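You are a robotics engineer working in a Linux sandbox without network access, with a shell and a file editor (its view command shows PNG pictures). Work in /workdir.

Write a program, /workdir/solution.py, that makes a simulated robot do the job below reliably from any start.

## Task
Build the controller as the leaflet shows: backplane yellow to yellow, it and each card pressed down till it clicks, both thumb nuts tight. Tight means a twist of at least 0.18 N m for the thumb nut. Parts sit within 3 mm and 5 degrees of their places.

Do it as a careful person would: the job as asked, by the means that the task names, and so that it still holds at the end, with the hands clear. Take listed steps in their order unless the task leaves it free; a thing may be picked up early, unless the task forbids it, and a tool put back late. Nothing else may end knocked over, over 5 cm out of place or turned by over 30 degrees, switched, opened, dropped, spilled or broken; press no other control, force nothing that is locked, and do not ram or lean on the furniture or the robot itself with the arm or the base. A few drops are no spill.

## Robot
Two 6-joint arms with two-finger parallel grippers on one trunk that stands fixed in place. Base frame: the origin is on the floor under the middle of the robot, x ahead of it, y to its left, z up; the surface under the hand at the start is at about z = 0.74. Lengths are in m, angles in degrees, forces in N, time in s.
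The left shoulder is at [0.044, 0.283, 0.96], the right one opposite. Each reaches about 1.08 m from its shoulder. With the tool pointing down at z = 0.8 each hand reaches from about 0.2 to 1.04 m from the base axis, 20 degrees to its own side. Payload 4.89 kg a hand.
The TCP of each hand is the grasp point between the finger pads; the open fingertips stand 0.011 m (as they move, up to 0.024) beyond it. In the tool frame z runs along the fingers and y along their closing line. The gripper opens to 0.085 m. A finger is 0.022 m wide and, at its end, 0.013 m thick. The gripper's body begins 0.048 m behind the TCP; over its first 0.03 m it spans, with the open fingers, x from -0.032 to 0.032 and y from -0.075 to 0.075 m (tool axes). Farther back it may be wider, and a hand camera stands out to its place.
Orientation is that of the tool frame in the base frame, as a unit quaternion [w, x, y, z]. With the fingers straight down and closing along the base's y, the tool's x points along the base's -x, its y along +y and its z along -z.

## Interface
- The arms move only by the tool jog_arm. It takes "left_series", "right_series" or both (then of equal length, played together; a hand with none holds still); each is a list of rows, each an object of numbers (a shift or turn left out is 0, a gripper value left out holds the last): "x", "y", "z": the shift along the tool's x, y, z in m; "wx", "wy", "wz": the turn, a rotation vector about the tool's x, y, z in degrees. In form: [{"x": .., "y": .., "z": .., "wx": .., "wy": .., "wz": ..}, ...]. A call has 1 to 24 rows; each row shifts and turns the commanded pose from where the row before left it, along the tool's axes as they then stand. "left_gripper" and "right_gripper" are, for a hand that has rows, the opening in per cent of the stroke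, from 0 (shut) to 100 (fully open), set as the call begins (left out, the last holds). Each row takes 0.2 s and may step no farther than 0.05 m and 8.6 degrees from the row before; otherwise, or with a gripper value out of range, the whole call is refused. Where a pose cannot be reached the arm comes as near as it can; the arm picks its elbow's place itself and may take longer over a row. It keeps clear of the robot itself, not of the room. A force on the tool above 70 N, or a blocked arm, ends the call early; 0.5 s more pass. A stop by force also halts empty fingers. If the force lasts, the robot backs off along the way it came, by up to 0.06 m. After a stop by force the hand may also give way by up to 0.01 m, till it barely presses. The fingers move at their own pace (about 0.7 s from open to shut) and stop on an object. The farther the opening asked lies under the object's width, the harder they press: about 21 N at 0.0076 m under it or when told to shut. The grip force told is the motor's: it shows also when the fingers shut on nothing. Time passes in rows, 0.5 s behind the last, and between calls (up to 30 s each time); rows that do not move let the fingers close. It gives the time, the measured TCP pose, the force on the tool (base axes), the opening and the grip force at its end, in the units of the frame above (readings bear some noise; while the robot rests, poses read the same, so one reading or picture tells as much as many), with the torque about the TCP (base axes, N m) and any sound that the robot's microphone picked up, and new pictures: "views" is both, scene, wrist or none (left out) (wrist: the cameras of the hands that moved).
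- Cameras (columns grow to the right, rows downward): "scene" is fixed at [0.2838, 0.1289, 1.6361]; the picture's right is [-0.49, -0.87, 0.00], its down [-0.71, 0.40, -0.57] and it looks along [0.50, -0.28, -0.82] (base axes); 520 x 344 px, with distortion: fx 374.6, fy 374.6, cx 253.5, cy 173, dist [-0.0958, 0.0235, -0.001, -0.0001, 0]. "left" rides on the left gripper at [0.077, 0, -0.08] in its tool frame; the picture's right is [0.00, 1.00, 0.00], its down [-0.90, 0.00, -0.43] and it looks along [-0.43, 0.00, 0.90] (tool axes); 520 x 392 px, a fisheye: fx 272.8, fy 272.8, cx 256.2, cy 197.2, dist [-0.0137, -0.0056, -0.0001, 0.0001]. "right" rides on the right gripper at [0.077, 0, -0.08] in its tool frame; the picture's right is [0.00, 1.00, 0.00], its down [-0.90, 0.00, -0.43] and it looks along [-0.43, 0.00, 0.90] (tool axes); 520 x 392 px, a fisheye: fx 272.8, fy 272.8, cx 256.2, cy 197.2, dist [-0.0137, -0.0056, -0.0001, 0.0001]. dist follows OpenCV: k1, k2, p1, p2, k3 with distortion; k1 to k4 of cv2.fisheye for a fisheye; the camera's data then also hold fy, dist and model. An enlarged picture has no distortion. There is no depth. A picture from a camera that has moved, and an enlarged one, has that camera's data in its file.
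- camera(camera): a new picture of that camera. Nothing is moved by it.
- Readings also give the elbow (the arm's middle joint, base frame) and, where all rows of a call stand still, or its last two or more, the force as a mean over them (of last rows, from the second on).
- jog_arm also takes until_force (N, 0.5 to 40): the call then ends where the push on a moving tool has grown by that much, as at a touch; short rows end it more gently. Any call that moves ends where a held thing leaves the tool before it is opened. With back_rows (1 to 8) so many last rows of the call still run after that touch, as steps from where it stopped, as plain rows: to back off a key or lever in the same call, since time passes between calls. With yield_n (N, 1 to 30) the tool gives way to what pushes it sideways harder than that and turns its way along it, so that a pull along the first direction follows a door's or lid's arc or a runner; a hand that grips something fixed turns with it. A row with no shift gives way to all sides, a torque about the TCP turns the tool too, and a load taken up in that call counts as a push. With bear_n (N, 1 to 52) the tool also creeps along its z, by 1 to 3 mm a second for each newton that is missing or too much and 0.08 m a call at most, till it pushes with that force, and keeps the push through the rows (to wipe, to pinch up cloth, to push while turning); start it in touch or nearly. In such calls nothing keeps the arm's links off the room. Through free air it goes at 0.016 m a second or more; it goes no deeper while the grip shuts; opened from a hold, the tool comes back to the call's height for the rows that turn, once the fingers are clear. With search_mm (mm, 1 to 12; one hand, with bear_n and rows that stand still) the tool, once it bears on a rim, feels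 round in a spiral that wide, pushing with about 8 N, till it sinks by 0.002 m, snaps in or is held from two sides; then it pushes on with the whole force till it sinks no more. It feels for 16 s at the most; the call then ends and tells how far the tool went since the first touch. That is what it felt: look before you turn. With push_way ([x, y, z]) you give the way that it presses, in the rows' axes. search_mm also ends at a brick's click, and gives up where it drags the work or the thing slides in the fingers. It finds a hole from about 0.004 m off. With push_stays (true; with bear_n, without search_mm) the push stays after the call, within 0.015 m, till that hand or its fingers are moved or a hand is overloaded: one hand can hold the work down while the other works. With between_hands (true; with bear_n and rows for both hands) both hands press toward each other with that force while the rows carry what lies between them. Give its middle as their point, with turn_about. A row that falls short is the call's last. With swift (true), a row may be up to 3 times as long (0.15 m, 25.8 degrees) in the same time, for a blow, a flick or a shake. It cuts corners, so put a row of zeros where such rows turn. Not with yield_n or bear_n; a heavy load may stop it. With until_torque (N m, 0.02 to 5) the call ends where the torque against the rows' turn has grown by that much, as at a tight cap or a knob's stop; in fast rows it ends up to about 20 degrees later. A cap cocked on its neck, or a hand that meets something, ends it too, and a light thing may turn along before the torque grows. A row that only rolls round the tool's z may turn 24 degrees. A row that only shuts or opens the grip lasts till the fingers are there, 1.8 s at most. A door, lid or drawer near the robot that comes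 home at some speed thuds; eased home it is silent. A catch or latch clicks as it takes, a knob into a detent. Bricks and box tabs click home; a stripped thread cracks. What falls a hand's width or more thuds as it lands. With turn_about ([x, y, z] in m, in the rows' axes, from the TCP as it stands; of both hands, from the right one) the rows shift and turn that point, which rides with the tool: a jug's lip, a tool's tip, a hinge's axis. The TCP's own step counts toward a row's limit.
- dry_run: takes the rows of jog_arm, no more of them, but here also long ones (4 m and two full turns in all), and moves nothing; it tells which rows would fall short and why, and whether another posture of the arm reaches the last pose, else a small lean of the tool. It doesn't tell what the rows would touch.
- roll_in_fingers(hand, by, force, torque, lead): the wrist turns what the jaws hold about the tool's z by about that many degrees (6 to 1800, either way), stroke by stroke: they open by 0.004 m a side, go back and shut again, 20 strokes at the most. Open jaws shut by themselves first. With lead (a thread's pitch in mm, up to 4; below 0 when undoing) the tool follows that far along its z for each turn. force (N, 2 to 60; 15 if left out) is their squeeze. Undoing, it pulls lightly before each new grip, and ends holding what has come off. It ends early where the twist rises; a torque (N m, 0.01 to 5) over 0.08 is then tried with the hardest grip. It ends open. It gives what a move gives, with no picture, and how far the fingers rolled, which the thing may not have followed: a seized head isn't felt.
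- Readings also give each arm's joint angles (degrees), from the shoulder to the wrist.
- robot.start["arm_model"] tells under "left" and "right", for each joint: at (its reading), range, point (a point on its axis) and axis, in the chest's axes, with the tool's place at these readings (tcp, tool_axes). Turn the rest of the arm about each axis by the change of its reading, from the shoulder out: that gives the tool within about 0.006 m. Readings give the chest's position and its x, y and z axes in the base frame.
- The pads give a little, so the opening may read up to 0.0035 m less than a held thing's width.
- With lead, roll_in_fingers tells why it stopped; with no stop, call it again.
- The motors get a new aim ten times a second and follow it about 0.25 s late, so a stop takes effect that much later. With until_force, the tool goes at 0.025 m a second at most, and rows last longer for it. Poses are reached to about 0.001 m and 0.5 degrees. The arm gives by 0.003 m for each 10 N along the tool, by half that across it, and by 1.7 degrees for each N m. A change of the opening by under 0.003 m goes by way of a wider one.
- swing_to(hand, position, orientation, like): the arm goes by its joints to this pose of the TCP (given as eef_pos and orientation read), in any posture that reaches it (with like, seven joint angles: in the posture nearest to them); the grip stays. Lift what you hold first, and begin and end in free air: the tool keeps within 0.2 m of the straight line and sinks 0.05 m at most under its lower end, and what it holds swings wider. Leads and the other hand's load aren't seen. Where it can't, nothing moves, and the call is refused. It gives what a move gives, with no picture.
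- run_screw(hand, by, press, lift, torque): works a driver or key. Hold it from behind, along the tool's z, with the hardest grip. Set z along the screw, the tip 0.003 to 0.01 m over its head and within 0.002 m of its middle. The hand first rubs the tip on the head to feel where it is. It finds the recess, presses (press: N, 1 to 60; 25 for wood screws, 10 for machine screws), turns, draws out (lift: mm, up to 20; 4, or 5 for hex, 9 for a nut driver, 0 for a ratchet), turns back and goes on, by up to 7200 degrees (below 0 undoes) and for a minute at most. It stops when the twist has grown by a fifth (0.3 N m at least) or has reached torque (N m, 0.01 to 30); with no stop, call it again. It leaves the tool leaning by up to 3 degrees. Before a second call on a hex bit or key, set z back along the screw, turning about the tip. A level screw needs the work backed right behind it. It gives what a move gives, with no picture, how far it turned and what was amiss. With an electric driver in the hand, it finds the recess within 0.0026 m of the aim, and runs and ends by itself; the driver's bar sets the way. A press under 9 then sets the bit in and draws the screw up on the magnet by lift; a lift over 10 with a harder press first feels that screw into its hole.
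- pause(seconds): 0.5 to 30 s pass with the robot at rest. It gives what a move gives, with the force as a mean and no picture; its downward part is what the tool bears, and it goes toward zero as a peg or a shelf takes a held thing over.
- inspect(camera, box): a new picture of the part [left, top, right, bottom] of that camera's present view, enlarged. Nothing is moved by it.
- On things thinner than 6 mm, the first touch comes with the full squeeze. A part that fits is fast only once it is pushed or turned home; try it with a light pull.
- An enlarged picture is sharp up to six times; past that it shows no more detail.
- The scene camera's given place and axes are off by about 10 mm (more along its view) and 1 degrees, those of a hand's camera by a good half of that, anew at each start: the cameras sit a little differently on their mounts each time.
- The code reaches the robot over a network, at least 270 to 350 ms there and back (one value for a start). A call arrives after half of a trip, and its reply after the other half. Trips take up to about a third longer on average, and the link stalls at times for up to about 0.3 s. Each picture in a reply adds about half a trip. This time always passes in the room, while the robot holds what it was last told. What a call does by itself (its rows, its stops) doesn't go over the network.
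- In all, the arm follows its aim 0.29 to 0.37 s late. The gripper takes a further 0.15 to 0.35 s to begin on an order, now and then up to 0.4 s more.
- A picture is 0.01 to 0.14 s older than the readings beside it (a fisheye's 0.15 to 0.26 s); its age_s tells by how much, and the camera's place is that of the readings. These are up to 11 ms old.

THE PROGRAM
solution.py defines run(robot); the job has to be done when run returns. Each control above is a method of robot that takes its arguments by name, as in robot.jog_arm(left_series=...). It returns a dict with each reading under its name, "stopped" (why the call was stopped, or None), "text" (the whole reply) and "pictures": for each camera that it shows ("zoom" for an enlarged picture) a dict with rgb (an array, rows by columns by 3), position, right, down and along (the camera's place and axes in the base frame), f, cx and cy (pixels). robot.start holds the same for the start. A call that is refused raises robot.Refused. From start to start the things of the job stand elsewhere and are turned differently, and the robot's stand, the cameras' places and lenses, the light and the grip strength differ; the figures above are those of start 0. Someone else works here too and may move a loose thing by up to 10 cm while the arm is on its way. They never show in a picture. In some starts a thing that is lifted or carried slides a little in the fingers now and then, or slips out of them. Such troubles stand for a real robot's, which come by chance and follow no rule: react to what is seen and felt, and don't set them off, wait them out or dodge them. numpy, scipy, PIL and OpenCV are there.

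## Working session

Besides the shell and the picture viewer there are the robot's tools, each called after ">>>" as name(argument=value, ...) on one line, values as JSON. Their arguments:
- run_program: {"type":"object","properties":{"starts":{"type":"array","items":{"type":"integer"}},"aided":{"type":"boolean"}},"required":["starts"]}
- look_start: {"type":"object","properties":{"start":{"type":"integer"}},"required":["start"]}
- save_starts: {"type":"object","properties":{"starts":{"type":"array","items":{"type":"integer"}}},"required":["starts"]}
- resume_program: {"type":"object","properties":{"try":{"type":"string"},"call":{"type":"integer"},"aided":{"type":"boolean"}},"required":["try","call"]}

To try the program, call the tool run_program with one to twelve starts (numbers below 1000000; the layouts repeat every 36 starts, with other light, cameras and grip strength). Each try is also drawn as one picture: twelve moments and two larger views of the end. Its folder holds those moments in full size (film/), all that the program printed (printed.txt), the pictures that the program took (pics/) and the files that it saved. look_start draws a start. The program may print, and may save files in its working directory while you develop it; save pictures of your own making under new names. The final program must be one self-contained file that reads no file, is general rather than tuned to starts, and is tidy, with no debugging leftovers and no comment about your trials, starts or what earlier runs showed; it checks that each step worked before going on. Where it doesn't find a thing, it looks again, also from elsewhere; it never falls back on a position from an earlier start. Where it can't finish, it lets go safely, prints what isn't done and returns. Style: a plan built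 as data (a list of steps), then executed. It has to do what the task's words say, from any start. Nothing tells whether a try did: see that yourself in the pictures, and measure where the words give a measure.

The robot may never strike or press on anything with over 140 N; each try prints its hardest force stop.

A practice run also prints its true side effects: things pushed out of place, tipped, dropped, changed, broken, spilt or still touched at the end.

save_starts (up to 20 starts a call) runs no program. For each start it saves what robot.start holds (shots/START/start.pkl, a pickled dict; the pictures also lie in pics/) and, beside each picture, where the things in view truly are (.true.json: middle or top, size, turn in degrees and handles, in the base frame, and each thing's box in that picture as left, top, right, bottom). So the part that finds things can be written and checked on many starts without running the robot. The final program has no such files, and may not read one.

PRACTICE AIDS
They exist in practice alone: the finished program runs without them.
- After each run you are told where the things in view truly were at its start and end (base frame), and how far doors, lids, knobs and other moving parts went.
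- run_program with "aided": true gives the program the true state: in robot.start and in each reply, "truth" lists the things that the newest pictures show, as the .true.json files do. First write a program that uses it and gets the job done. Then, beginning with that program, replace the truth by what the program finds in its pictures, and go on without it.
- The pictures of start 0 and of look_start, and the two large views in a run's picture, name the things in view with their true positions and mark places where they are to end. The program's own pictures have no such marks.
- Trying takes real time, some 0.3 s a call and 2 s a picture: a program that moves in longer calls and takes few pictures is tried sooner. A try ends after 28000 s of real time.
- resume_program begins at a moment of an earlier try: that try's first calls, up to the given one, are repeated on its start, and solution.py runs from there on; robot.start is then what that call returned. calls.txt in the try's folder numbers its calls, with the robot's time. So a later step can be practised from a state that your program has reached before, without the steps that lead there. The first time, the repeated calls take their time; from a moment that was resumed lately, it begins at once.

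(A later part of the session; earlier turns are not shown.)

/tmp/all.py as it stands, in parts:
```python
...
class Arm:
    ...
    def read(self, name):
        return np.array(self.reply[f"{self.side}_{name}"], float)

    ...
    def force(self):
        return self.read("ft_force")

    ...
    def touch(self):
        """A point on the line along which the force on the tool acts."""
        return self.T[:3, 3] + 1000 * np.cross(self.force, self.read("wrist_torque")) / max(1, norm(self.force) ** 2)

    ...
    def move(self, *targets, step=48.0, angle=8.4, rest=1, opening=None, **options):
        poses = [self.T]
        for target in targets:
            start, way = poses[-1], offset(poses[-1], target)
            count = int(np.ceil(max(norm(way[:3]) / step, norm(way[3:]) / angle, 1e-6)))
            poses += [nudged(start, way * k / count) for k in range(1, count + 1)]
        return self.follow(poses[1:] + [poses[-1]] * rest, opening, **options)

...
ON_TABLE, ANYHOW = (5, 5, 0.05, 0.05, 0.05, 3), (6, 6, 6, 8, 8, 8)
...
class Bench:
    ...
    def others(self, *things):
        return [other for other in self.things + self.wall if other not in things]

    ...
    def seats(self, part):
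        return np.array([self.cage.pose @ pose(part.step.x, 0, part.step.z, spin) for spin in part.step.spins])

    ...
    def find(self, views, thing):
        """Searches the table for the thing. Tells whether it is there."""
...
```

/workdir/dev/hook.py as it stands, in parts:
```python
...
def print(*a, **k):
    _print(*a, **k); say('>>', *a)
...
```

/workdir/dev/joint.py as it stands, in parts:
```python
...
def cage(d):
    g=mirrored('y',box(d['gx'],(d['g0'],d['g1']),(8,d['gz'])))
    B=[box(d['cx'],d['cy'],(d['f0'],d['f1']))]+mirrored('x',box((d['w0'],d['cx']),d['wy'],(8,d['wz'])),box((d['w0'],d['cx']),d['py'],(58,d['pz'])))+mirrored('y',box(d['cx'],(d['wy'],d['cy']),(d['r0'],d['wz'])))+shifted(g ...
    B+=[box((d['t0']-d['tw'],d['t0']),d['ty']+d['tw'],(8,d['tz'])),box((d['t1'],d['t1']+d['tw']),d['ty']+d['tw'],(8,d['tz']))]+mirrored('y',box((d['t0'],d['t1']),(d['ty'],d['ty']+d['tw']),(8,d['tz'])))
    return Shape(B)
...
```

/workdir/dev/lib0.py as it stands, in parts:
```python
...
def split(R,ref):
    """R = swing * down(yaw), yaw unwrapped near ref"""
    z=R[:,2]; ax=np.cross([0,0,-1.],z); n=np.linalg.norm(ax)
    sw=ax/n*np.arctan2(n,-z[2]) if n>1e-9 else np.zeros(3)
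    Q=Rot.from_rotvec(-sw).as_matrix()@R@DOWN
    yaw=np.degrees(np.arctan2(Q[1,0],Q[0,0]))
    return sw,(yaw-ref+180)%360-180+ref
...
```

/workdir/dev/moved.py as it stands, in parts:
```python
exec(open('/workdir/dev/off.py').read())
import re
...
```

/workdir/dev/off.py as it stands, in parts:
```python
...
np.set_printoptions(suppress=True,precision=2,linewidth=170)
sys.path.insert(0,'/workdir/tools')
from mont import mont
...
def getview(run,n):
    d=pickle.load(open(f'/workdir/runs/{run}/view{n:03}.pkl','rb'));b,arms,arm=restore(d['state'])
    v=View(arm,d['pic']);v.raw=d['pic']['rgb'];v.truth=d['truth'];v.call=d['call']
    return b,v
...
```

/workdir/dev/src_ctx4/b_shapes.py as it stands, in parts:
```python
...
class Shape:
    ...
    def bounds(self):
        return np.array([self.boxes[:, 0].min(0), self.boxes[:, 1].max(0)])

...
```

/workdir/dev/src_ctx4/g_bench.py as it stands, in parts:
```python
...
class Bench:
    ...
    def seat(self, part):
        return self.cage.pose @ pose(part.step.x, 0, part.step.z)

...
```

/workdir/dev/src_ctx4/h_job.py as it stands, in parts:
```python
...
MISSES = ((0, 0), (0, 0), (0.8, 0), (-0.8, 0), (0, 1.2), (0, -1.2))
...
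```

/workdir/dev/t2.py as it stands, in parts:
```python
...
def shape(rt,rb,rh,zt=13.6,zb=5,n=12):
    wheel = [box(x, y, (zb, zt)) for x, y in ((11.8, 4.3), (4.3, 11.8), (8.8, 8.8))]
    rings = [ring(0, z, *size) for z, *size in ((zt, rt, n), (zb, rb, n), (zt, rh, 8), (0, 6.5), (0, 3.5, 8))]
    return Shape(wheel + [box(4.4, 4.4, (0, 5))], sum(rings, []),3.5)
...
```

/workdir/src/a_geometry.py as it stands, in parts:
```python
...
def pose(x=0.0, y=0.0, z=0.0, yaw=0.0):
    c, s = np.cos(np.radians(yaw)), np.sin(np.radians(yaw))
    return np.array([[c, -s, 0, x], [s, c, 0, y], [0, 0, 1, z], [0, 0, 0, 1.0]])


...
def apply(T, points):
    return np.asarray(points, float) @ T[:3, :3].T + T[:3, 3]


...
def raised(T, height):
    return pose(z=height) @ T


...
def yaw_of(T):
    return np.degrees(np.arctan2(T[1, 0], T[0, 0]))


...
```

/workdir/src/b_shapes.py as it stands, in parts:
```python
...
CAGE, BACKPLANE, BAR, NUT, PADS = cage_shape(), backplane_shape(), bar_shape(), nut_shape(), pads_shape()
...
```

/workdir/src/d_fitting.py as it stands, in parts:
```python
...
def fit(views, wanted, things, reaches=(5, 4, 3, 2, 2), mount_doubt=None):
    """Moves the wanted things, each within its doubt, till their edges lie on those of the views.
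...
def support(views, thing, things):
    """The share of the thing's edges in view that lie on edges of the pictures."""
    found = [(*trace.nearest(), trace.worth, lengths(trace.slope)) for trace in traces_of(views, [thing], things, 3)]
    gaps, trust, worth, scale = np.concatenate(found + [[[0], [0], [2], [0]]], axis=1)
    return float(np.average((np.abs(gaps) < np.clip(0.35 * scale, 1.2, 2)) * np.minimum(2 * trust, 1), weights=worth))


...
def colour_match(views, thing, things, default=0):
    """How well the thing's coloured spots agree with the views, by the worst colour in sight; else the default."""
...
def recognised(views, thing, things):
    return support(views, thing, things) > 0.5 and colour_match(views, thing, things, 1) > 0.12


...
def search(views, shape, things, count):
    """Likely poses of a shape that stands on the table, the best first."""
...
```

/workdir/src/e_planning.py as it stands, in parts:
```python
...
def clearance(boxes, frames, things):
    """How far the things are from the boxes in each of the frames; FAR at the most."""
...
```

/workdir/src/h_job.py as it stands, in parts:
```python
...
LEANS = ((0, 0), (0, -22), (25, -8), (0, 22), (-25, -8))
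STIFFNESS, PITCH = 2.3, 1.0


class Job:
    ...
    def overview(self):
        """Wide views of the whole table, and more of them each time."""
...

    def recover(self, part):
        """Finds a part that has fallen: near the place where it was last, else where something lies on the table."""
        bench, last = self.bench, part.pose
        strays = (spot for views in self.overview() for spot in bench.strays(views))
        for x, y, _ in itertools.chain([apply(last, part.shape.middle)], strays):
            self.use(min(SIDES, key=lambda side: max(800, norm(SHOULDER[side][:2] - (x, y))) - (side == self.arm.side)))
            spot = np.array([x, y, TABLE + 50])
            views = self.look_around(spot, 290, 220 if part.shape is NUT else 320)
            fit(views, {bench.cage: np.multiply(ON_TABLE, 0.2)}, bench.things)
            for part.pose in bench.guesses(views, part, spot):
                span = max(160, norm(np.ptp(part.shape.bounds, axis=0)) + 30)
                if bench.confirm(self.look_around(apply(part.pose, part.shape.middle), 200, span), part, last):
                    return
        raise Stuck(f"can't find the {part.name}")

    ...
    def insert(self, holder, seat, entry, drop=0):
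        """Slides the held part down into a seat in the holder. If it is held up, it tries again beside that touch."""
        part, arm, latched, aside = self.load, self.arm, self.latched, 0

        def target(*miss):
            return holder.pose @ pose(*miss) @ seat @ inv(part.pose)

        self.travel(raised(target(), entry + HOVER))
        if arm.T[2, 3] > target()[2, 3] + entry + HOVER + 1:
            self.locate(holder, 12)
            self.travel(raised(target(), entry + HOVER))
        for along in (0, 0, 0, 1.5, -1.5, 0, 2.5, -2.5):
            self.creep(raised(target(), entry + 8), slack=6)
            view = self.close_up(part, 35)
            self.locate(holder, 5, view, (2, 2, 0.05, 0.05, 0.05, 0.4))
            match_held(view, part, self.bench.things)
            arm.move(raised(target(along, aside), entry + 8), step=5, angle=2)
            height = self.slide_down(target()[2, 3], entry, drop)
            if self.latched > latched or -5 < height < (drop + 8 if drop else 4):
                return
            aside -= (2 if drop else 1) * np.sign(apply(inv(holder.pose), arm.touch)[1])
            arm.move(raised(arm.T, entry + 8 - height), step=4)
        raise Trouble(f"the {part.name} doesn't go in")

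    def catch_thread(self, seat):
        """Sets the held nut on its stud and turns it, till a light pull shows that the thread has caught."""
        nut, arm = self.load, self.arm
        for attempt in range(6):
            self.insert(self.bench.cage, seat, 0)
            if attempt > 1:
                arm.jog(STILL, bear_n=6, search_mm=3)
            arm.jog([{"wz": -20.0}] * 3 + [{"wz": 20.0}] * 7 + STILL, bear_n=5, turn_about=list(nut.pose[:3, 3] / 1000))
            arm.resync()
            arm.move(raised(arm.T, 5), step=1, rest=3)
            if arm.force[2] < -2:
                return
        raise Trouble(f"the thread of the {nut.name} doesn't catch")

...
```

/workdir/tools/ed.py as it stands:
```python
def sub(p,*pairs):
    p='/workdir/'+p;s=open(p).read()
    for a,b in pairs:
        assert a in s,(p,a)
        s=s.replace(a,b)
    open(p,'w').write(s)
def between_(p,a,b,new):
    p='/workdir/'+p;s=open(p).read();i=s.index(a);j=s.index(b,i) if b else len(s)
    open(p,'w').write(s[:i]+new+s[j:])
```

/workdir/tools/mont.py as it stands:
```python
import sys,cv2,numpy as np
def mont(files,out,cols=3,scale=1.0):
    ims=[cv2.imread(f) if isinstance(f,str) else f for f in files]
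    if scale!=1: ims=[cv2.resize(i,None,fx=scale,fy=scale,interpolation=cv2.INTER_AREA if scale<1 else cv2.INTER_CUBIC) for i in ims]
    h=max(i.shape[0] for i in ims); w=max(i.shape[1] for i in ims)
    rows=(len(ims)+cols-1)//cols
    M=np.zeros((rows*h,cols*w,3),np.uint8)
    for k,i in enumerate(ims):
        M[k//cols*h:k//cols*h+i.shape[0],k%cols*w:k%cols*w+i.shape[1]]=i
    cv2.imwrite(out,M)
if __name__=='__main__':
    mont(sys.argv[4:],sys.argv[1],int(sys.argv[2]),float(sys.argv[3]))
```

```bash
cd /workdir; cat src/d_fitting.py
```

```text
# ---------------------------------------------------------------- fitting shapes to pictures

VIEW_DOUBT = (0.5, 0.5, 0.5, 0.1, 0.1, 0.1)
HUES = {"red": (0, 14), "orange": (22, 9), "yellow": (46, 13), "green": (143, 25), "blue": (230, 20)}


class View:
    """A picture of a hand camera, with the pose that the tool had: as commanded, unless it was read well off that."""

    def __init__(self, arm, picture):
        read = pose(*np.multiply(picture["position"], 1000))
        read[:3, :3] = np.transpose([picture["right"], picture["down"], picture["along"]])
        error = offset(arm.T, read @ inv(MOUNT))
        share = norm(error[:3]) ** 2 / (norm(error[:3]) ** 2 + 1.6 ** 2)
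        self.arm, self.opening = arm, arm.width
        self.tool = nudged(arm.T, error * np.repeat([share, 0.8], 3))
        self.f, self.centre = picture["f"], np.array([picture["cx"], picture["cy"]])
        self.lens = picture.get("dist") if picture.get("model") == "fisheye" else None
        self.rgb = cv2.GaussianBlur(picture["rgb"].astype(np.float32), (0, 0), 0.7)
        self.tones = 16 * np.sqrt(self.rgb + 4)

    @property
    def camera(self):
        return self.tool @ self.arm.mount

    def frame_of(self, thing):
        """The thing's pose in the camera's frame."""
        return inv(self.arm.mount) @ thing.pose if thing.holder is self.arm else inv(self.camera) @ thing.place

    def project(self, points):
        flat = points[..., :2] / np.maximum(points[..., 2:], 1e-3)
        if self.lens is not None:
            radius = np.maximum(np.linalg.norm(flat, axis=-1, keepdims=True), 1e-9)
            angle = np.arctan(radius)
            flat = flat / radius * angle * np.polyval(np.r_[self.lens[::-1], 1], angle ** 2)
        return flat * self.f + self.centre

    def within(self, pixels, margin=3):
        inside = ((pixels > margin) & (pixels < np.array(self.rgb.shape[1::-1]) - 1 - margin)).all(-1)
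        return inside if self.lens is None else inside & (np.linalg.norm(pixels - self.centre, axis=-1) < 270)

    def clear(self, points, things):
        """Which of the points (camera frame) neither the things nor the hand hide."""
        seen = ~hidden(apply(self.arm.mount, points), self.arm.mount[:3, 3], hand_in_view(self.opening))
        for thing in things:
            back = inv(self.frame_of(thing))
            local = apply(back, points)
            behind = seen & hidden(local, back[:3, 3], thing.shape.bounds[None])
            if behind.any():
                seen[behind] = ~hidden(local[behind], back[:3, 3], thing.shape.boxes)
        return seen

    def shows(self, points, things):
        """The pixels of the points (camera frame), and which of them are in sight."""
        pixels = self.project(points)
        seen = self.within(pixels)
        seen[seen] = self.clear(points[seen], things)
        return pixels, seen

    def likeness(self, colour):
        """How much each pixel has that colour, from 0 to 1, judged against the table's."""
        hue, tint, light = cv2.split(cv2.cvtColor(self.rgb / self.arm.table_colour, cv2.COLOR_RGB2HSV))
        if colour in HUES:
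            middle, width = HUES[colour]
            return np.exp(-(wrap(hue - middle) / width) ** 2) * ramp(tint, 0.08, 0.3)
        grey = ramp(tint, 0.3, 0.15)
        if colour == "dark":
            return grey * ramp(light, 0.75, 0.55)
        if colour == "white":
            return grey * ramp(light, 0.85, 1.15)
        spread = np.abs(light - cv2.blur(light, (3, 3))) if colour == "even" else cv2.blur(
            np.abs(light - cv2.blur(light, (5, 5))), (3, 3))
        even = ramp(spread, 0.04, 0.01) * ramp(light, 0.5, 0.7)
        return even * (grey if colour == "even" else ramp(tint, 0.1, 0.05))


def ramp(value, zero, one):
    return np.clip((value - zero) / (one - zero), 0, 1)


def disc(size):
    return cv2.getStructuringElement(cv2.MORPH_ELLIPSE, (round(size) | 1,) * 2)


def sample(image, pixels):
    grid = np.ascontiguousarray(pixels, np.float32).reshape(len(pixels), -1, 2)
    return cv2.remap(image, grid, None, cv2.INTER_LINEAR, borderMode=cv2.BORDER_REPLICATE).reshape(
        pixels.shape[:-1] + image.shape[2:])


class Trace:
    """The pieces of edge that a view shows of a thing and of what it holds, and the picture's edges beside each."""

    def __init__(self, view, thing, things, reach):
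        self.view, self.thing, self.frame = view, thing, view.frame_of(thing) @ thing.pivot
        riders = [apply(rider.pose, rider.shape.pieces) for rider in things if rider.holder is thing]
        ends = apply(view.frame_of(thing), np.concatenate([thing.shape.pieces] + riders))
        pixels = view.project(ends)
        run = pixels[:, 1] - pixels[:, 0]
        shown = view.within(pixels).all(1) & (np.linalg.norm(run, axis=1) > 2)
        if thing.shape is not PADS:
            shown[shown] = view.clear(ends[shown].reshape(-1, 3), things).reshape(-1, 2).all(1)
        self.count = int(shown.sum())
        if not self.count:
            return
        self.points, pixels, run = ends[shown].mean(1), pixels[shown], run[shown]
        normal = run[:, ::-1] * [-1, 1] / np.linalg.norm(run, axis=1, keepdims=True)
        middle = view.project(self.points)
        self.slope = np.stack([((view.project(self.points + 0.01 * axis) - middle) * normal).sum(1) / 0.01
                               for axis in np.eye(3)], 1)
        self.worth = np.ones(self.count)
        if thing.holder is view.arm and thing.shape is not PADS:
            # An edge that is seen nearly from the pads' plane tells nothing of a slide along them.
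            own = self.slope @ self.frame[:3, :3]
            own *= np.abs(own) > 0.14 * lengths(own)[:, None]
            self.slope, self.worth = own @ self.frame[:3, :3].T, np.where(own[:, ::2].any(1), 1, 0.3)
        beside = np.arange(-reach - 1.0, reach + 1.1, 0.5)
        strip = (middle[:, None, None] + run[:, None, None] * np.linspace(-0.5, 0.5, 7)[:, None, None]
                 + normal[:, None, None] * beside[:, None])
        profile = sample(view.tones, strip).mean(1)
        steep = np.linalg.norm(profile[:, 2:] - profile[:, :-2], axis=2)
        before, here, after = steep[:, :-2], steep[:, 1:-1], steep[:, 2:]
        self.strength = np.minimum(here / 14, 1) * ((here >= before) & (here > after) & (here > 2.5))
        self.beside = beside[2:-2] + np.clip(0.25 * (before - after) / np.minimum(before - 2 * here + after, -1e-6),
                                             -0.25, 0.25)
        self.reach = reach

    def lever(self, frame):
        """Pixels that each piece moves for a twist of its thing in that frame (given in the camera's)."""
        slope = self.slope @ frame[:3, :3]
        return np.c_[slope, np.radians(np.cross(apply(inv(frame), self.points), slope))]

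    def nearest(self):
        """How far beside each piece its edge lies, and how plain that is."""
        best = (np.sqrt(self.strength) * np.exp(-2 * (self.beside / self.reach) ** 2)).argmax(1)
        rows = np.arange(self.count)
        return self.beside[rows, best], self.strength[rows, best]

    def votes(self, twists):
        """How many pieces meet an edge after each of these twists of the thing."""
        echo = cv2.GaussianBlur(self.strength.astype(np.float32), (0, 0), 2.5, sigmaY=0.01)
        echo = np.pad(echo - echo.mean(1, keepdims=True), ((0, 0), (1, 1)))
        shifts = (twists @ self.lever(self.frame).T).astype(np.float32)
        columns = np.clip(np.rint(2 * shifts + echo.shape[1] // 2), 0, echo.shape[1] - 1).astype(np.int16)
        return echo[np.arange(self.count), columns].sum(1)


def traces_of(views, wanted, things, reach):
    traces = [Trace(view, thing, things, reach) for view in views for thing in wanted]
    return [trace for trace in traces if trace.count]


def sweep(view, thing, things, spans, count=1):
    """Poses of the thing, within spans about its pivot, at which many of its edges meet the picture's."""
    spans = np.array(spans, float)
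    probe = Trace(view, thing, things, 1)
    if not probe.count:
        return [thing.pose]
    pixels = np.abs(probe.lever(probe.frame))[probe.worth == probe.worth.max()] * spans
    steps = np.minimum(np.ceil(np.percentile(pixels, 75, axis=0) / 1.5), 15).astype(int)
    grid = np.array(list(itertools.product(*(np.arange(-n, n + 1) for n in steps))))
    shares = grid / np.maximum(steps, 1)
    trace = Trace(view, thing, things, int(min(np.percentile(pixels.sum(1), 90), 70)) + 3)
    votes = trace.votes(shares * spans)
    votes, poses = votes - 0.03 * votes.max() * (shares ** 2).sum(1), []
    for _ in range(count):
        best = votes.argmax()
        poses.append(thing.twisted(spans * shares[best]))
        votes[np.abs(grid - grid[best]).max(1) < 3] = -np.inf
    return poses


def fit(views, wanted, things, reaches=(5, 4, 3, 2, 2), mount_doubt=None):
    """Moves the wanted things, each within its doubt, till their edges lie on those of the views.

    With mount_doubt the camera's mount and the views' poses are fitted too.
    """
    doubts = list(wanted.values())
    if mount_doubt is not None:
        doubts += [VIEW_DOUBT] * len(views) + [mount_doubt]
    prior = np.diag(np.maximum(np.concatenate(doubts), 1e-4) ** -2.0)
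    moved = np.zeros(len(prior))
    for reach in reaches:
        traces = traces_of(views, wanted, things, reach)
        if not traces:
            return
        blocks = []
        for trace in traces:
            block = np.zeros((trace.count, len(doubts), 6))
            block[:, list(wanted).index(trace.thing)] = trace.lever(trace.frame)
            if mount_doubt is not None:
                block[:, -1] = -trace.lever(np.eye(4))
                if trace.thing.holder is not trace.view.arm:
                    block[:, len(wanted) + views.index(trace.view)] = -trace.lever(inv(trace.view.arm.mount))
            blocks.append(block.reshape(trace.count, -1))
        J = np.concatenate(blocks)
        gaps, trust = np.concatenate([trace.nearest() for trace in traces], axis=1)
        step = np.zeros(len(prior))
        for _ in range(6):
            weighted = J.T * trust / (1 + ((gaps - J @ step) / (0.22 * reach)) ** 2)
            step = np.linalg.solve(weighted @ J + prior, weighted @ gaps - prior @ moved)
        moved += step
        changes = step.reshape(-1, 6)
        for thing, change in zip(wanted, changes):
            thing.pose = thing.twisted(change)
        if mount_doubt is not None:
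            for view, change in zip(views, changes[len(wanted):]):
                view.tool = view.tool @ twist(change)
            views[0].arm.mount = views[0].arm.mount @ twist(changes[-1])


def support(views, thing, things):
    """The share of the thing's edges in view that lie on edges of the pictures."""
    found = [(*trace.nearest(), trace.worth, lengths(trace.slope)) for trace in traces_of(views, [thing], things, 3)]
    gaps, trust, worth, scale = np.concatenate(found + [[[0], [0], [2], [0]]], axis=1)
    return float(np.average((np.abs(gaps) < np.clip(0.35 * scale, 1.2, 2)) * np.minimum(2 * trust, 1), weights=worth))


def best_fit(view, thing, things, rivals, doubt, handicap):
    """Fits the thing from its pose and from the rival ones, and keeps what the view supports best."""
    trials = []
    for thing.pose in [thing.pose] + rivals:
        fit([view], {thing: doubt}, things, (7, 5, 4, 3, 2, 2))
        trials.append((support([view], thing, things) - handicap * bool(trials), thing.pose))
    thing.pose = max(trials, key=lambda trial: trial[0])[1]


def match(view, thing, things, spans, doubt):
    """Moves the thing to the pose within the spans that the view supports best."""
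    best_fit(view, thing, things, sweep(view, thing, things, spans, 4), doubt, 0.02)


def match_held(view, part, things):
    """Finds how a part lies in the fingers. Where the view tells little of that, only a few slides are tried."""
    eye = inv(view.frame_of(part))[:3, 3] - part.shape.middle
    if part.shape is NUT or part.step.drop and abs(eye[0]) < norm(eye) / 2:
        slides = pose(*view.tool[2, :3] * (-6, 0, -6)), pose(x=3), pose(x=-3)
        best_fit(view, part, things, [slide @ part.pose for slide in slides], (2, 0.3, 0.7, 0.2, 1, 0.2), 0.06)
    else:
        match(view, part, things, (5, 0, 7, 0, 6, 0), (2, 0.3, 2, 0.25, 1.5, 0.25))


def colour_match(views, thing, things, default=0):
    """How well the thing's coloured spots agree with the views, by the worst colour in sight; else the default."""
    matches = []
    for colour, points in thing.shape.colours.items():
        values = []
        for view in views:
            pixels, seen = view.shows(apply(view.frame_of(thing), points), things)
            values += list(sample(view.likeness(colour), pixels[:, None])[seen, 0])
        if values:
            matches.append(np.mean(values))
    return float(min(matches, default=default))


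def recognised(views, thing, things):
    return support(views, thing, things) > 0.5 and colour_match(views, thing, things, 1) > 0.12


def pierced(views, bar, things):
    """Whether the bar's holes, if they are in sight, are darker than the metal beside them."""
    contrasts = {}
    for view, x in itertools.product(views, (-STUD, STUD)):
        points = spots((0.88 * x, 0.92 * x), [0], 9.7) + spots((x - 1.5, x, x + 1.5), (-1.5, 0, 1.5), 9.7)
        pixels, seen = view.shows(apply(view.frame_of(bar), points), things)
        light = sample(view.rgb, pixels[:, None]).sum((1, 2))
        if seen.all():
            contrasts[x] = max(contrasts.get(x, 0), 1 - light[2:].min() / light[:2].mean())
    return sum(contrasts.values()) >= 0.17 * len(contrasts)


def calibrate(view):
    """Finds where the camera sits on its hand from a view of the open fingers. Tells how well that went."""
    arm = view.arm
    pads = Thing("pads", PADS, np.eye(4), arm)
    trials = []
    for depth in range(-20, 21, 4):
        arm.mount = MOUNT @ pose(z=depth)
        arm.mount = inv(sweep(view, pads, [], (10, 10, 0, 0, 0, 0))[0]) @ arm.mount
        fit([view], {pads: np.zeros(6)}, [], (8, 6, 4, 3, 2, 2), mount_doubt=(3, 3, 3, 0.7, 0.7, 0.7))
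        trials.append((support([view], pads, []), arm.mount))
    share, arm.mount = max(trials, key=lambda trial: trial[0])
    return share


# ---------------------------------------------------------------- searching the table

CELL = 3.0
BENCH = np.stack(np.meshgrid(np.arange(480, 1170, CELL), np.arange(-840, 480, CELL), indexing="ij"), -1)


def bench_map(views, things, height, feature):
    """A feature of the views, laid on the level plane at that height and averaged. It is 0 where none sees."""
    points = np.dstack([BENCH, np.full(BENCH.shape[:2], TABLE + height)])
    total = weights = 0
    for view in views:
        local = apply(inv(view.camera), points)
        coarse = local[1::3, 1::3]
        seen = view.shows(coarse.reshape(-1, 3), things)[1].reshape(coarse.shape[:2])
        weight = cv2.resize(seen.astype(np.float32), BENCH.shape[1::-1]) ** 2 / (local ** 2).sum(2) ** 2
        total, weights = total + weight * feature(view, view.project(local)), weights + weight
    return total / np.maximum(weights, 1e-20)


def edge_feature(view, pixels):
    """Edges as complex numbers: their plainness, turned by twice their direction."""
    tones = sample(view.tones, pixels)
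    square = ((cv2.Sobel(tones, -1, 0, 1) + 1j * cv2.Sobel(tones, -1, 1, 0)) ** 2).mean(2)
    return -square / (np.abs(square) + 40 ** 2)


def seen_from_above(shape):
    """The middles and directions of a shape's level edges that show from above, grouped by height."""
    pieces = shape.pieces[np.abs(shape.pieces[:, 0, 2] - shape.pieces[:, 1, 2]) < 0.1]
    pieces = pieces[~hidden(pieces.mean(1) + [0, 0, 0.3], np.array([0, 0, 1e6]), shape.boxes * [1.001, 1.001, 1])]
    pieces = pieces[::max(1, len(pieces) // 120)]
    middles, runs = pieces.mean(1), pieces[:, 1] - pieces[:, 0]
    return middles, np.exp(2j * np.arctan2(runs[:, 1], runs[:, 0]))


def search(views, shape, things, count):
    """Likely poses of a shape that stands on the table, the best first."""
    middles, directions = seen_from_above(shape)
    levels = np.round(middles[:, 2] / 5) * 5
    edges = {level: bench_map(views, things, level, edge_feature) for level in set(levels)}
    margin = 50
    edges = {level: [np.pad(cv2.GaussianBlur(part.astype(np.float32), (0, 0), 0.7), margin)
                     for part in (image.real, image.imag)] for level, image in edges.items()}
    layers = []
    for colour, points in shape.colours.items():
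        image = bench_map(views, things, points[0, 2], lambda view, pixels: sample(view.likeness(colour), pixels))
        layers.append((np.pad(image.astype(np.float32), margin), points, 0.5 / len(points) / len(shape.colours)))
    rows, columns = BENCH.shape[:2]
    best, best_yaw = np.zeros((rows, columns), np.float32), np.zeros((rows, columns))
    for yaw in np.arange(0, 360, 360 if shape is NUT else 2.5):
        score = np.zeros((rows, columns), np.float32)

        def add(image, point, weight):
            i, j = np.rint(apply(pose(yaw=yaw), point)[:2] / CELL).astype(int) + margin
            cv2.scaleAdd(image[i:i + rows, j:j + columns], weight, score, score)

        for middle, level, direction in zip(middles, levels, directions * np.exp(2j * np.radians(yaw))):
            add(edges[level][0], middle, direction.real / len(middles))
            add(edges[level][1], middle, direction.imag / len(middles))
        for image, points, weight in layers:
            for point in points:
                add(image, point, weight)
        best_yaw[score > best], best = yaw, np.maximum(best, score)
    poses = []
    for _ in range(count):
        cell = np.unravel_index(best.argmax(), best.shape)
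        poses.append((float(best[cell]), pose(*BENCH[cell], TABLE, best_yaw[cell])))
        best[np.linalg.norm(BENCH - BENCH[cell], axis=2) < 25] = 0
    return poses


def table_colour(views):
    """The colour of the table, which fills most of the bench."""
    points = np.c_[BENCH[70:160:3, ::3].reshape(-1, 2), np.full(BENCH[70:160:3, ::3].size // 2, TABLE)]
    colours = []
    for view in views:
        pixels, seen = view.shows(apply(inv(view.camera), points), [])
        colours.append(sample(view.rgb, pixels[seen][:, None])[:, 0])
    return np.median(np.concatenate(colours), axis=0)
```

```bash
cd /workdir; cp -r src src_035; python3 - <<'E'
import sys; sys.path.insert(0,'/workdir/tools')
from ed import *
p='/workdir/src/h_job.py'
sub(p,('''STIFFNESS, PITCH = 2.3, 1.0
''','''MISSES = ((0, 0), (0, 1.5), (0, -1.5), (1.5, 0), (-1.5, 0), (0, 0),
          (2, 2), (-2, -2), (2, -2), (-2, 2), (0, 3), (0, -3), (3, 0), (-3, 0))
STIFFNESS, PITCH = 2.3, 1.0
'''),
('''    def recover(self, part):
        """Finds a part that has fallen: near the place where it was last, else where something lies on the table."""
        bench, last = self.bench, part.pose
        strays = (spot for views in self.overview() for spot in bench.strays(views))
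        for x, y, _ in itertools.chain([apply(last, part.shape.middle)], strays):
''','''    def leads(self, part):
        """Where a part that has fallen may be: near its last place, where something lies on the table, at its seat."""
        bench = self.bench
        yield apply(part.pose, part.shape.middle)
        for views in self.overview():
            if not recognised(views, bench.cage, bench.things):
                bench.find(views, bench.cage)
            yield from bench.strays(views)
            yield bench.seats(part)[0, :3, 3]

    def recover(self, part):
        """Finds a part that has fallen."""
        bench, last = self.bench, part.pose
        for x, y, _ in self.leads(part):
'''),
('''        """Slides the held part down into a seat in the holder. If it is held up, it tries again beside that touch."""
''','''        """Slides the held part down into a seat in the holder.

        If it is held up, it tries again a little to one side: for a part with guides, away from the one it touched.
        """
'''),
('''        for along in (0, 0, 0, 1.5, -1.5, 0, 2.5, -2.5):
''','''        for along, across in MISSES:
'''),
('''target(along, aside), entry + 8)''','''target(along, aside if drop else across), entry + 8)'''),
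('''            aside -= (2 if drop else 1) * np.sign(''','''            aside -= 2 * np.sign('''),
('''            arm.move(raised(arm.T, 5), step=1, rest=3)
            if arm.force[2] < -2:
                return
''','''            for rise in (4, 2, 2, 2):
                arm.move(raised(arm.T, rise), step=1, rest=3)
                if arm.force[2] < -2:
                    return
'''))
E
cat dev/off.py; cat dev/inject.py | head -60
```

```text
"""offline helpers: exec this"""
import pickle,sys,glob,json,time
for f in sorted(glob.glob('/workdir/src/[a-y]*.py')): exec(compile(open(f).read(),f,'exec'))
np.set_printoptions(suppress=True,precision=2,linewidth=170)
sys.path.insert(0,'/workdir/tools')
from mont import mont
class FakeArm(Arm):
    width=85
    def __init__(s,side): s.side=side;s.mount=MOUNT.copy();s.T=pose(520,480 if side=='left' else -480,1050)@DOWN;s.width=85
def load(run):
    L=pickle.load(open(f'/workdir/runs/{run}/log.pkl','rb'));arms={s:FakeArm(s) for s in SIDES};V=[]
    for l in L:
        if l['kind']!='pic':continue
        a=arms[l['side']];p=l['pic'];a.T=l['T'].copy();a.width=l['width'];v=View(a,p);v.tag=l['tag'];v.raw=p['rgb'];V.append(v)
    return arms,V
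def covered(things): return heights(things)>0
def layout(n):
    T={}
    for f in glob.glob(f'/workdir/shots/{n%36}/pics/*.true.json'):
        for t in json.load(open(f))['things']:
            c=np.array(t['centre'])*1000;T[(t['name'],round(c[0]),round(c[1]))]=pose(c[0],c[1],round(t['foot_top_z'][0]*1000),t['yaw'])
    W={}
    for (k,_,_),p in T.items(): W.setdefault(k.replace(' plug-in card',''),[]).append(p)
    return W
def draw(view,shown,things,scale=1,gamma=1):
    im=cv2.resize(view.raw[:,:,::-1],None,fx=scale,fy=scale,interpolation=cv2.INTER_CUBIC).copy()
    if gamma!=1: im=(255*(im/255.)**gamma).astype('uint8')
    for t in shown:
        P=apply(view.frame_of(t),t.shape.pieces);P=(P[:,:1]+(P[:,1:]-P[:,:1])*np.linspace(0,1,3)[:,None]).reshape(-1,3)
        P=P[view.clear(P,things)]
        for u in (view.project(P)+.5)*scale-.5:
            if 0<=u[0]<im.shape[1]-1 and 0<=u[1]<im.shape[0]-1: im[int(u[1]+.5),int(u[0]+.5)]=(255,0,255)
    return im
def bench_of(n):
    """a Bench at the true poses of layout n"""
    W=layout(n);b=Bench();b.sought=[]
    b.cage.pose=W['card cage'][0]
    rack=Thing('card rack',RACK,pose(*(W['white'][0][:2,3]+W['blue'][0][:2,3])/2,740,-90));stand=Thing('stand',STAND,pose(*(W['fan cassette'][0][:2,3]+W['air filter'][0][:2,3])/2,740,-90))
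    for p in b.parts:
        p.pose=W[p.name.replace(' card','')].pop()
        if p.shape in (FAN,FILTER): p.hand_to(stand)
        elif 'card' in p.name: p.hand_to(rack);p.pose[1,3]=0
    b.things=[b.cage,rack,stand]+b.parts;b.rack=rack
    return b
def mapim(b,tag,extra=()):
    im=np.dstack([b.table*150]*3).astype('uint8')
    for w in b.wall:
        for bx in w.shape.boxes[::3]: im[covered([Thing('',Shape([bx]),pose())])]=(0,0,200)
    im[covered(extra)]=(255,160,0);im[covered(b.things)]=(0,200,0)
    im=im[::-1,::-1].copy();cv2.putText(im,str(tag),(4,220),0,.5,(0,255,255));return im
def restore(state):
    arms={s:FakeArm(s) for s in SIDES};b=Bench();b.sought=[];things=[]
    for s,(T,mount,tc,w) in state['arms'].items(): a=arms[s];a.T,a.mount,a.table_colour,a.width=T,mount,tc,w
    for name,shape,p,h,k in state['things']:
        t=b.cage if name=='cage' else b.parts[k] if k is not None else Thing(name,eval(shape));t.pose=p;things.append(t)
    for t,(_,_,_,h,_) in zip(things,state['things']): t.holder=None if h is None else arms[h] if isinstance(h,str) else things[h]
    b.things=things
    return b,arms,arms[state['side']]
def getview(run,n):
    d=pickle.load(open(f'/workdir/runs/{run}/view{n:03}.pkl','rb'));b,arms,arm=restore(d['state'])
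    v=View(arm,d['pic']);v.raw=d['pic']['rgb'];v.truth=d['truth'];v.call=d['call']
    return b,v
def getstate(run,n):
    d=pickle.load(open(f'/workdir/runs/{run}/state{n:03}.pkl','rb'));b,arms,arm=restore(d['state'])
    b.table=d['table'];b.wall=[Thing('wall',Shape([x for x in w if x[0,0]<1167],spacing=400),pose(z=TABLE)) for w in d['wall']]
    return b,arms


# ================================================================ drop injection
class _Done(BaseException): pass
INJ = dict(left=None, done=collections.Counter(), rng=None)
CAP, FIRST = 1500, (0, 1, 3, 5, 7, 9)
_grasp = Job.grasp
def _gr(self, move):
    if INJ['rng'] is None:
        INJ['rng'] = np.random.default_rng(int(abs(self.robot.start['right_ft_force'][0] * 1000 + self.robot.start['left_eef_pos'][0] * 1e5)))
        INJ['first'] = INJ['rng'].choice(FIRST); say('WINDOW', INJ['first'])
    _grasp(self, move); part = move.thing; INJ['left'] = None
    if part.step and move.manner != 'screw' and not INJ['done'][part]:
        k = self.bench.parts.index(part)
        if k >= INJ['first'] and INJ['rng'].random() < (0.35 if 1 <= k <= 6 and INJ['first'] == 0 else 0.8):
            INJ['left'] = INJ['rng'].uniform(1.5, 7); INJ['done'][part] += 1
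Job.grasp = _gr
_follow = Arm.follow
def _fo(self, poses, opening=None, **options):
    job = DEV['job']
    if DEV['t'] > CAP and not job.load: raise _Done
    if INJ['left'] is None or not job.load or not self.pinch: return _follow(self, poses, opening, **options)
    rows = int(INJ['left'] / 0.2)
    if rows >= len(poses) or options:
        INJ['left'] = None if options else max(0, INJ['left'] - 0.2 * len(poses) - 0.9); return _follow(self, poses, opening, **options)
    INJ['left'] = None
    _follow(self, poses[:max(1, rows)], opening)
    say('DROP', job.load.name, _po(job.load.place))
    self.jog([{'x': 0.0}] * 2, min(85, self.width + 14)); self.jog([{'x': 0.0}] * 2, 0); self.resync()
    if self.dropped: raise Trouble('the part slipped out of the fingers')
    say('CAUGHT', self.width)
    return _follow(self, poses[max(1, rows):] or poses[-1:], opening)
Arm.follow = _fo
_run2 = run
def run(robot):
    try: _run2(robot)
    except _Done: say('CAPPED')Traceback (most recent call last):
  File "<stdin>", line 4, in <module>
  File "/workdir/tools/ed.py", line 2, in sub
    p='/workdir/'+p;s=open(p).read()
                      ~~~~^^^
FileNotFoundError: [Errno 2] No such file or directory: '/workdir//workdir/src/h_job.py'
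```

```bash
cd /workdir; python3 - <<'E'
import sys; sys.path.insert(0,'/workdir/tools')
from ed import *
p='src/h_job.py'
sub(p,('''STIFFNESS, PITCH = 2.3, 1.0
''','''MISSES = ((0, 0), (0, 1.5), (0, -1.5), (1.5, 0), (-1.5, 0), (0, 0),
          (2, 2), (-2, -2), (2, -2), (-2, 2), (0, 3), (0, -3), (3, 0), (-3, 0))
STIFFNESS, PITCH = 2.3, 1.0
'''),
('''    def recover(self, part):
        """Finds a part that has fallen: near the place where it was last, else where something lies on the table."""
        bench, last = self.bench, part.pose
        strays = (spot for views in self.overview() for spot in bench.strays(views))
        for x, y, _ in itertools.chain([apply(last, part.shape.middle)], strays):
''','''    def leads(self, part):
        """Where a part that has fallen may be: near its last place, where something lies on the table, at its seat."""
        bench = self.bench
        yield apply(part.pose, part.shape.middle)
        for views in self.overview():
            if not recognised(views, bench.cage, bench.things):
                bench.find(views, bench.cage)
            yield from bench.strays(views)
            yield bench.seats(part)[0, :3, 3]

    def recover(self, part):
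        """Finds a part that has fallen."""
        bench, last = self.bench, part.pose
        for x, y, _ in self.leads(part):
'''),
('''        """Slides the held part down into a seat in the holder. If it is held up, it tries again beside that touch."""
''','''        """Slides the held part down into a seat in the holder.

        If it is held up, it tries again a little to one side: for a part with guides, away from the one it touched.
        """
'''),
('''        for along in (0, 0, 0, 1.5, -1.5, 0, 2.5, -2.5):
''','''        for along, across in MISSES:
'''),
('''target(along, aside), entry + 8)''','''target(along, aside if drop else across), entry + 8)'''),
('''            aside -= (2 if drop else 1) * np.sign(''','''            aside -= 2 * np.sign('''),
('''            arm.move(raised(arm.T, 5), step=1, rest=3)
            if arm.force[2] < -2:
                return
''','''            for rise in (4, 2, 2, 2):
                arm.move(raised(arm.T, rise), step=1, rest=3)
                if arm.force[2] < -2:
                    return
'''))
E
cat > dev/t_cage.py <<'E'
exec(open('/workdir/dev/off.py').read())
import re
for f in sorted(glob.glob('/workdir/runs/03[0-5]*/log.txt')):
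    run=f.split('/')[-2]; seen=0
    for l in open(f):
        m=re.search(r'v(\d+)\]\s+strays',l)
        if m and not seen:
            seen=1;n=int(m.group(1))
            try:
                b,v=getview(run,n);views=[getview(run,k)[1] for k in range(n-3,n+1)]
            except Exception as e: print(run,e);continue
            tr=[t for v in views for t in (v.truth or []) if 'cage' in t['name']]
            e=lambda: (apply(b.cage.pose,b.cage.shape.bounds.mean(0))[:2]-np.array(tr[0]['centre'][:2])*1000, (yaw_of(b.cage.pose)-tr[0]['yaw']+180)%360-180) if tr else None
            print(run,n,f'sup {support(views,b.cage,b.things):.2f} col {colour_match(views,b.cage,b.things,1):.2f}',e(),end=' ')
            t=time.time();print('find',b.find(views,b.cage),e(),f'{time.time()-t:.0f}s',flush=True)
E
OMP_NUM_THREADS=1 python3 dev/t_cage.py
```

```text
030_start146 85 sup 0.77 col 0.97 (array([0.71, 0.41]), np.float64(0.194396172482044)) find False (array([0.71, 0.41]), np.float64(0.194396172482044)) 6s
033_start197 80 sup 0.88 col 0.94 (array([ 1.14, -0.35]), np.float64(0.2319274241833682)) find True (array([ 1.26, -1.31]), np.float64(0.14200647726761417)) 8s
033_start200 21 sup 0.78 col 0.96 (array([ 0.58, -0.36]), np.float64(0.229661736272476)) find True (array([-0.56, -0.39]), np.float64(0.3886760895682073)) 6s
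034_start215 66 sup 0.78 col 0.88 (array([1.57, 0.33]), np.float64(-0.09699569855385448)) find False (array([1.57, 0.33]), np.float64(-0.09699569855385448)) 6s
035_start219 63 sup 0.25 col 0.00 (array([57.56, 38.56]), np.float64(19.23570883400538)) find False (array([57.56, 38.56]), np.float64(19.23570883400538)) 6s
035_start223 61 sup 0.22 col 0.27 (array([ 52.63, -56.67]), np.float64(-43.25770852018974)) find True (array([ 0.18, -0.05]), np.float64(-0.34587924044319607)) 6s
```

```bash
cd /workdir; sed -n 1,97p src/b_shapes.py; cat > dev/t_cage2.py <<'E'
exec(open('/workdir/dev/off.py').read())
for run,n in (('030_start146',85),('034_start215',66),('035_start219',63),('035_start223',61),('033_start197',80)):
    b,v=getview(run,n);views=[getview(run,k)[1] for k in range(n-3,n+1)]
    tr=[t for v in views for t in (v.truth or []) if 'cage' in t['name']][0]
    thing=b.cage;own=[p for p in b.things if p.holder is thing];others=b.others(thing,*own);things=others+own+[thing]
    print(run,tr['centre'],tr['yaw'],len(own))
    for score,thing.pose in search(views,CAGE,others,4):
        s=f"   {score:.2f} {thing.pose[:2,3]} {yaw_of(thing.pose):.0f} clr {clearance(thing.shape.boxes, thing.pose, others):.0f}"
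        fit(views, {thing: ON_TABLE}, things, (7, 5, 4, 3, 2, 2))
        print(s,f'-> {thing.pose[:2,3]} {yaw_of(thing.pose):.0f} sup {support(views,thing,things):.2f} col {colour_match(views,thing,things,1):.2f}')
E
OMP_NUM_THREADS=1 python3 dev/t_cage2.py
```

```text
# ---------------------------------------------------------------- shapes

def box(x, y, z):
    """A box from three ranges; a single number stands for a range to both sides."""
    return np.array([np.sort([-r, r] if np.isscalar(r) else r) for r in (x, y, z)], float).T


def mirrored(axis, *boxes):
    flip = np.where(np.arange(3) == "xy".index(axis), -1, 1)
    return [*boxes, *(np.sort(b * flip, axis=0) for b in boxes)]


def shifted(boxes, xs):
    return [b + [x, 0, 0] for x in xs for b in boxes]


def ring(x, z, radius, count=12):
    angles = np.linspace(0, 2 * np.pi, count + 1)
    points = np.c_[x + radius * np.cos(angles), radius * np.sin(angles), np.full(count + 1, z)]
    return list(zip(points, points[1:]))


def corners(b):
    return np.array(list(itertools.product(*b.T)))


def outline(boxes):
    return [(c[i], c[i | bit]) for c in map(corners, boxes) for i in range(8) for bit in (1, 2, 4) if not i & bit]


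def dotted(lines, spacing):
    """The lines cut into short pieces."""
    pieces = []
    for a, b in np.array(lines, float):
        count = max(1, round(norm(b - a) / spacing))
        pieces += [a + np.outer([k + 0.12, k + 0.88], b - a) / count for k in range(count)]
    return np.array(pieces)


def hidden(points, eye, boxes):
    """Which of the points the boxes hide from the eye."""
    rays = (eye - points).T
    rays = 1 / np.where(np.abs(rays) < 1e-9, 1e-9, rays)[:, None]
    low, high = ((boxes[:, k].T[..., None] + inset - points.T[:, None]) * rays for k, inset in ((0, 0.15), (1, -0.15)))
    enter, leave = np.minimum(low, high).max(0), np.maximum(low, high).min(0)
    return ((enter < leave) & (leave > 0) & (enter < 1)).any(0)


def spots(xs, ys, z):
    return [(x, y, z) for x in xs for y in ys]


class Shape:
    """Solid boxes, and the pieces of edge and coloured spots by which they are recognised."""

    def __init__(self, boxes, lines=None, spacing=8.0, **colours):
        self.boxes = np.array(boxes)
        self.pieces = dotted(outline(boxes) if lines is None else lines, spacing)
        self.colours = {colour: np.array(points, float) for colour, points in colours.items()}
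        self.bounds = np.array([self.boxes[:, 0].min(0), self.boxes[:, 1].max(0)])
        self.middle = self.bounds.mean(0)

    def holding(self, part, slot, *colours):
        """This shape with a part that stands in one of its slots."""
        shift = [slot, 0, HOLDER_FLOOR]
        both = Shape(np.r_[self.boxes, part.boxes + shift], **self.colours,
                     **{colour: part.colours[colour] + shift for colour in colours})
        both.pieces = np.r_[self.pieces, part.pieces + shift]
        return both


@dataclass(eq=False)
class Thing:
    """A thing in the room. Its pose is given in the frame of the arm or thing that holds it, else in the base's."""
    name: str
    shape: Shape
    pose: np.ndarray = None
    holder: object = None
    step: object = None

    @property
    def place(self):
        return self.holder.place @ self.pose if self.holder else self.pose

    @property
    def pivot(self):
        """The frame, given in its own, along and about which it may be out of place."""
        return inv(self.pose) @ PAD_MIDDLE if isinstance(self.holder, Arm) else pose(*self.shape.middle)

    def twisted(self, v):
        return self.pose @ self.pivot @ twist(v) @ inv(self.pivot)

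    def hand_to(self, holder):
        self.pose, self.holder = inv(holder.place) @ self.place if holder else self.place, holder

030_start146 [0.823, -0.245, 0.799] -135.0 11
   0.51 [ 825. -246.] -135 clr 22 -> [ 822.9 -245.1] -135 sup 0.81 col 0.95
   0.47 [ 879. -183.] 50 clr 24 -> [ 881.4 -185.4] 46 sup 0.59 col 0.71
   0.43 [ 705. -354.] -140 clr 30 -> [ 704.99 -354.02] -140 sup 0.27 col 0.79
   0.39 [ 864. -162.] 58 clr 30 -> [ 864.96 -162.92] 58 sup 0.32 col 0.76
034_start215 [0.799, -0.206, 0.799] -173.0 9
   0.58 [ 885. -192.] 7 clr 30 -> [ 883.18 -196.75] 7 sup 0.64 col 0.91
   0.53 [ 804. -207.] -173 clr 30 -> [ 799.88 -206.42] -173 sup 0.83 col 0.84
   0.48 [ 642. -240.] -165 clr 30 -> [ 641.84 -239.43] -165 sup 0.30 col 0.93
   0.47 [ 879. -165.] 15 clr 30 -> [ 878.09 -166.2 ] 14 sup 0.37 col 0.92
035_start219 [0.814, -0.249, 0.799] -111.0 11
   0.56 [ 813. -246.] -112 clr 30 -> [ 812.04 -249.06] -111 sup 0.79 col 0.92
   0.42 [ 843. -174.] 68 clr -4 -> [ 842.36 -171.55] 69 sup 0.56 col 0.71
   0.38 [906. -15.] 70 clr -4 -> [895.  -13.6] 73 sup 0.18 col 0.51
   0.37 [ 819. -162.] 78 clr -8 -> [ 818.61 -161.66] 78 sup 0.33 col 0.78
035_start223 [0.721, -0.108, 0.799] 58.0 11
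   0.63 [ 720. -108.] 60 clr 30 -> [ 721.18 -108.05] 58 sup 0.75 col 0.95
   0.45 [ 582. -315.] -123 clr 30 -> [ 586.34 -315.68] -124 sup 0.20 col 0.82
   0.45 [ 681. -183.] -123 clr 30 -> [ 681.66 -182.38] -122 sup 0.40 col 0.67
   0.44 [ 741. -123.] 50 clr 30 -> [ 739.69 -120.75] 50 sup 0.34 col 0.91
033_start197 [0.792, -0.188, 0.799] -99.0 4
   0.63 [ 795. -189.] -98 clr 30 -> [ 793.26 -189.31] -99 sup 0.90 col 0.94
   0.60 [801.  -3.] -83 clr -10 -> [800.99  -1.92] -83 sup 0.40 col 0.94
   0.58 [798. 234.] 85 clr -14 -> [802.73 233.08] 82 sup 0.21 col 0.75
   0.54 [768. 240.] 98 clr -12 -> [769.68 240.07] 98 sup 0.21 col 0.98
```

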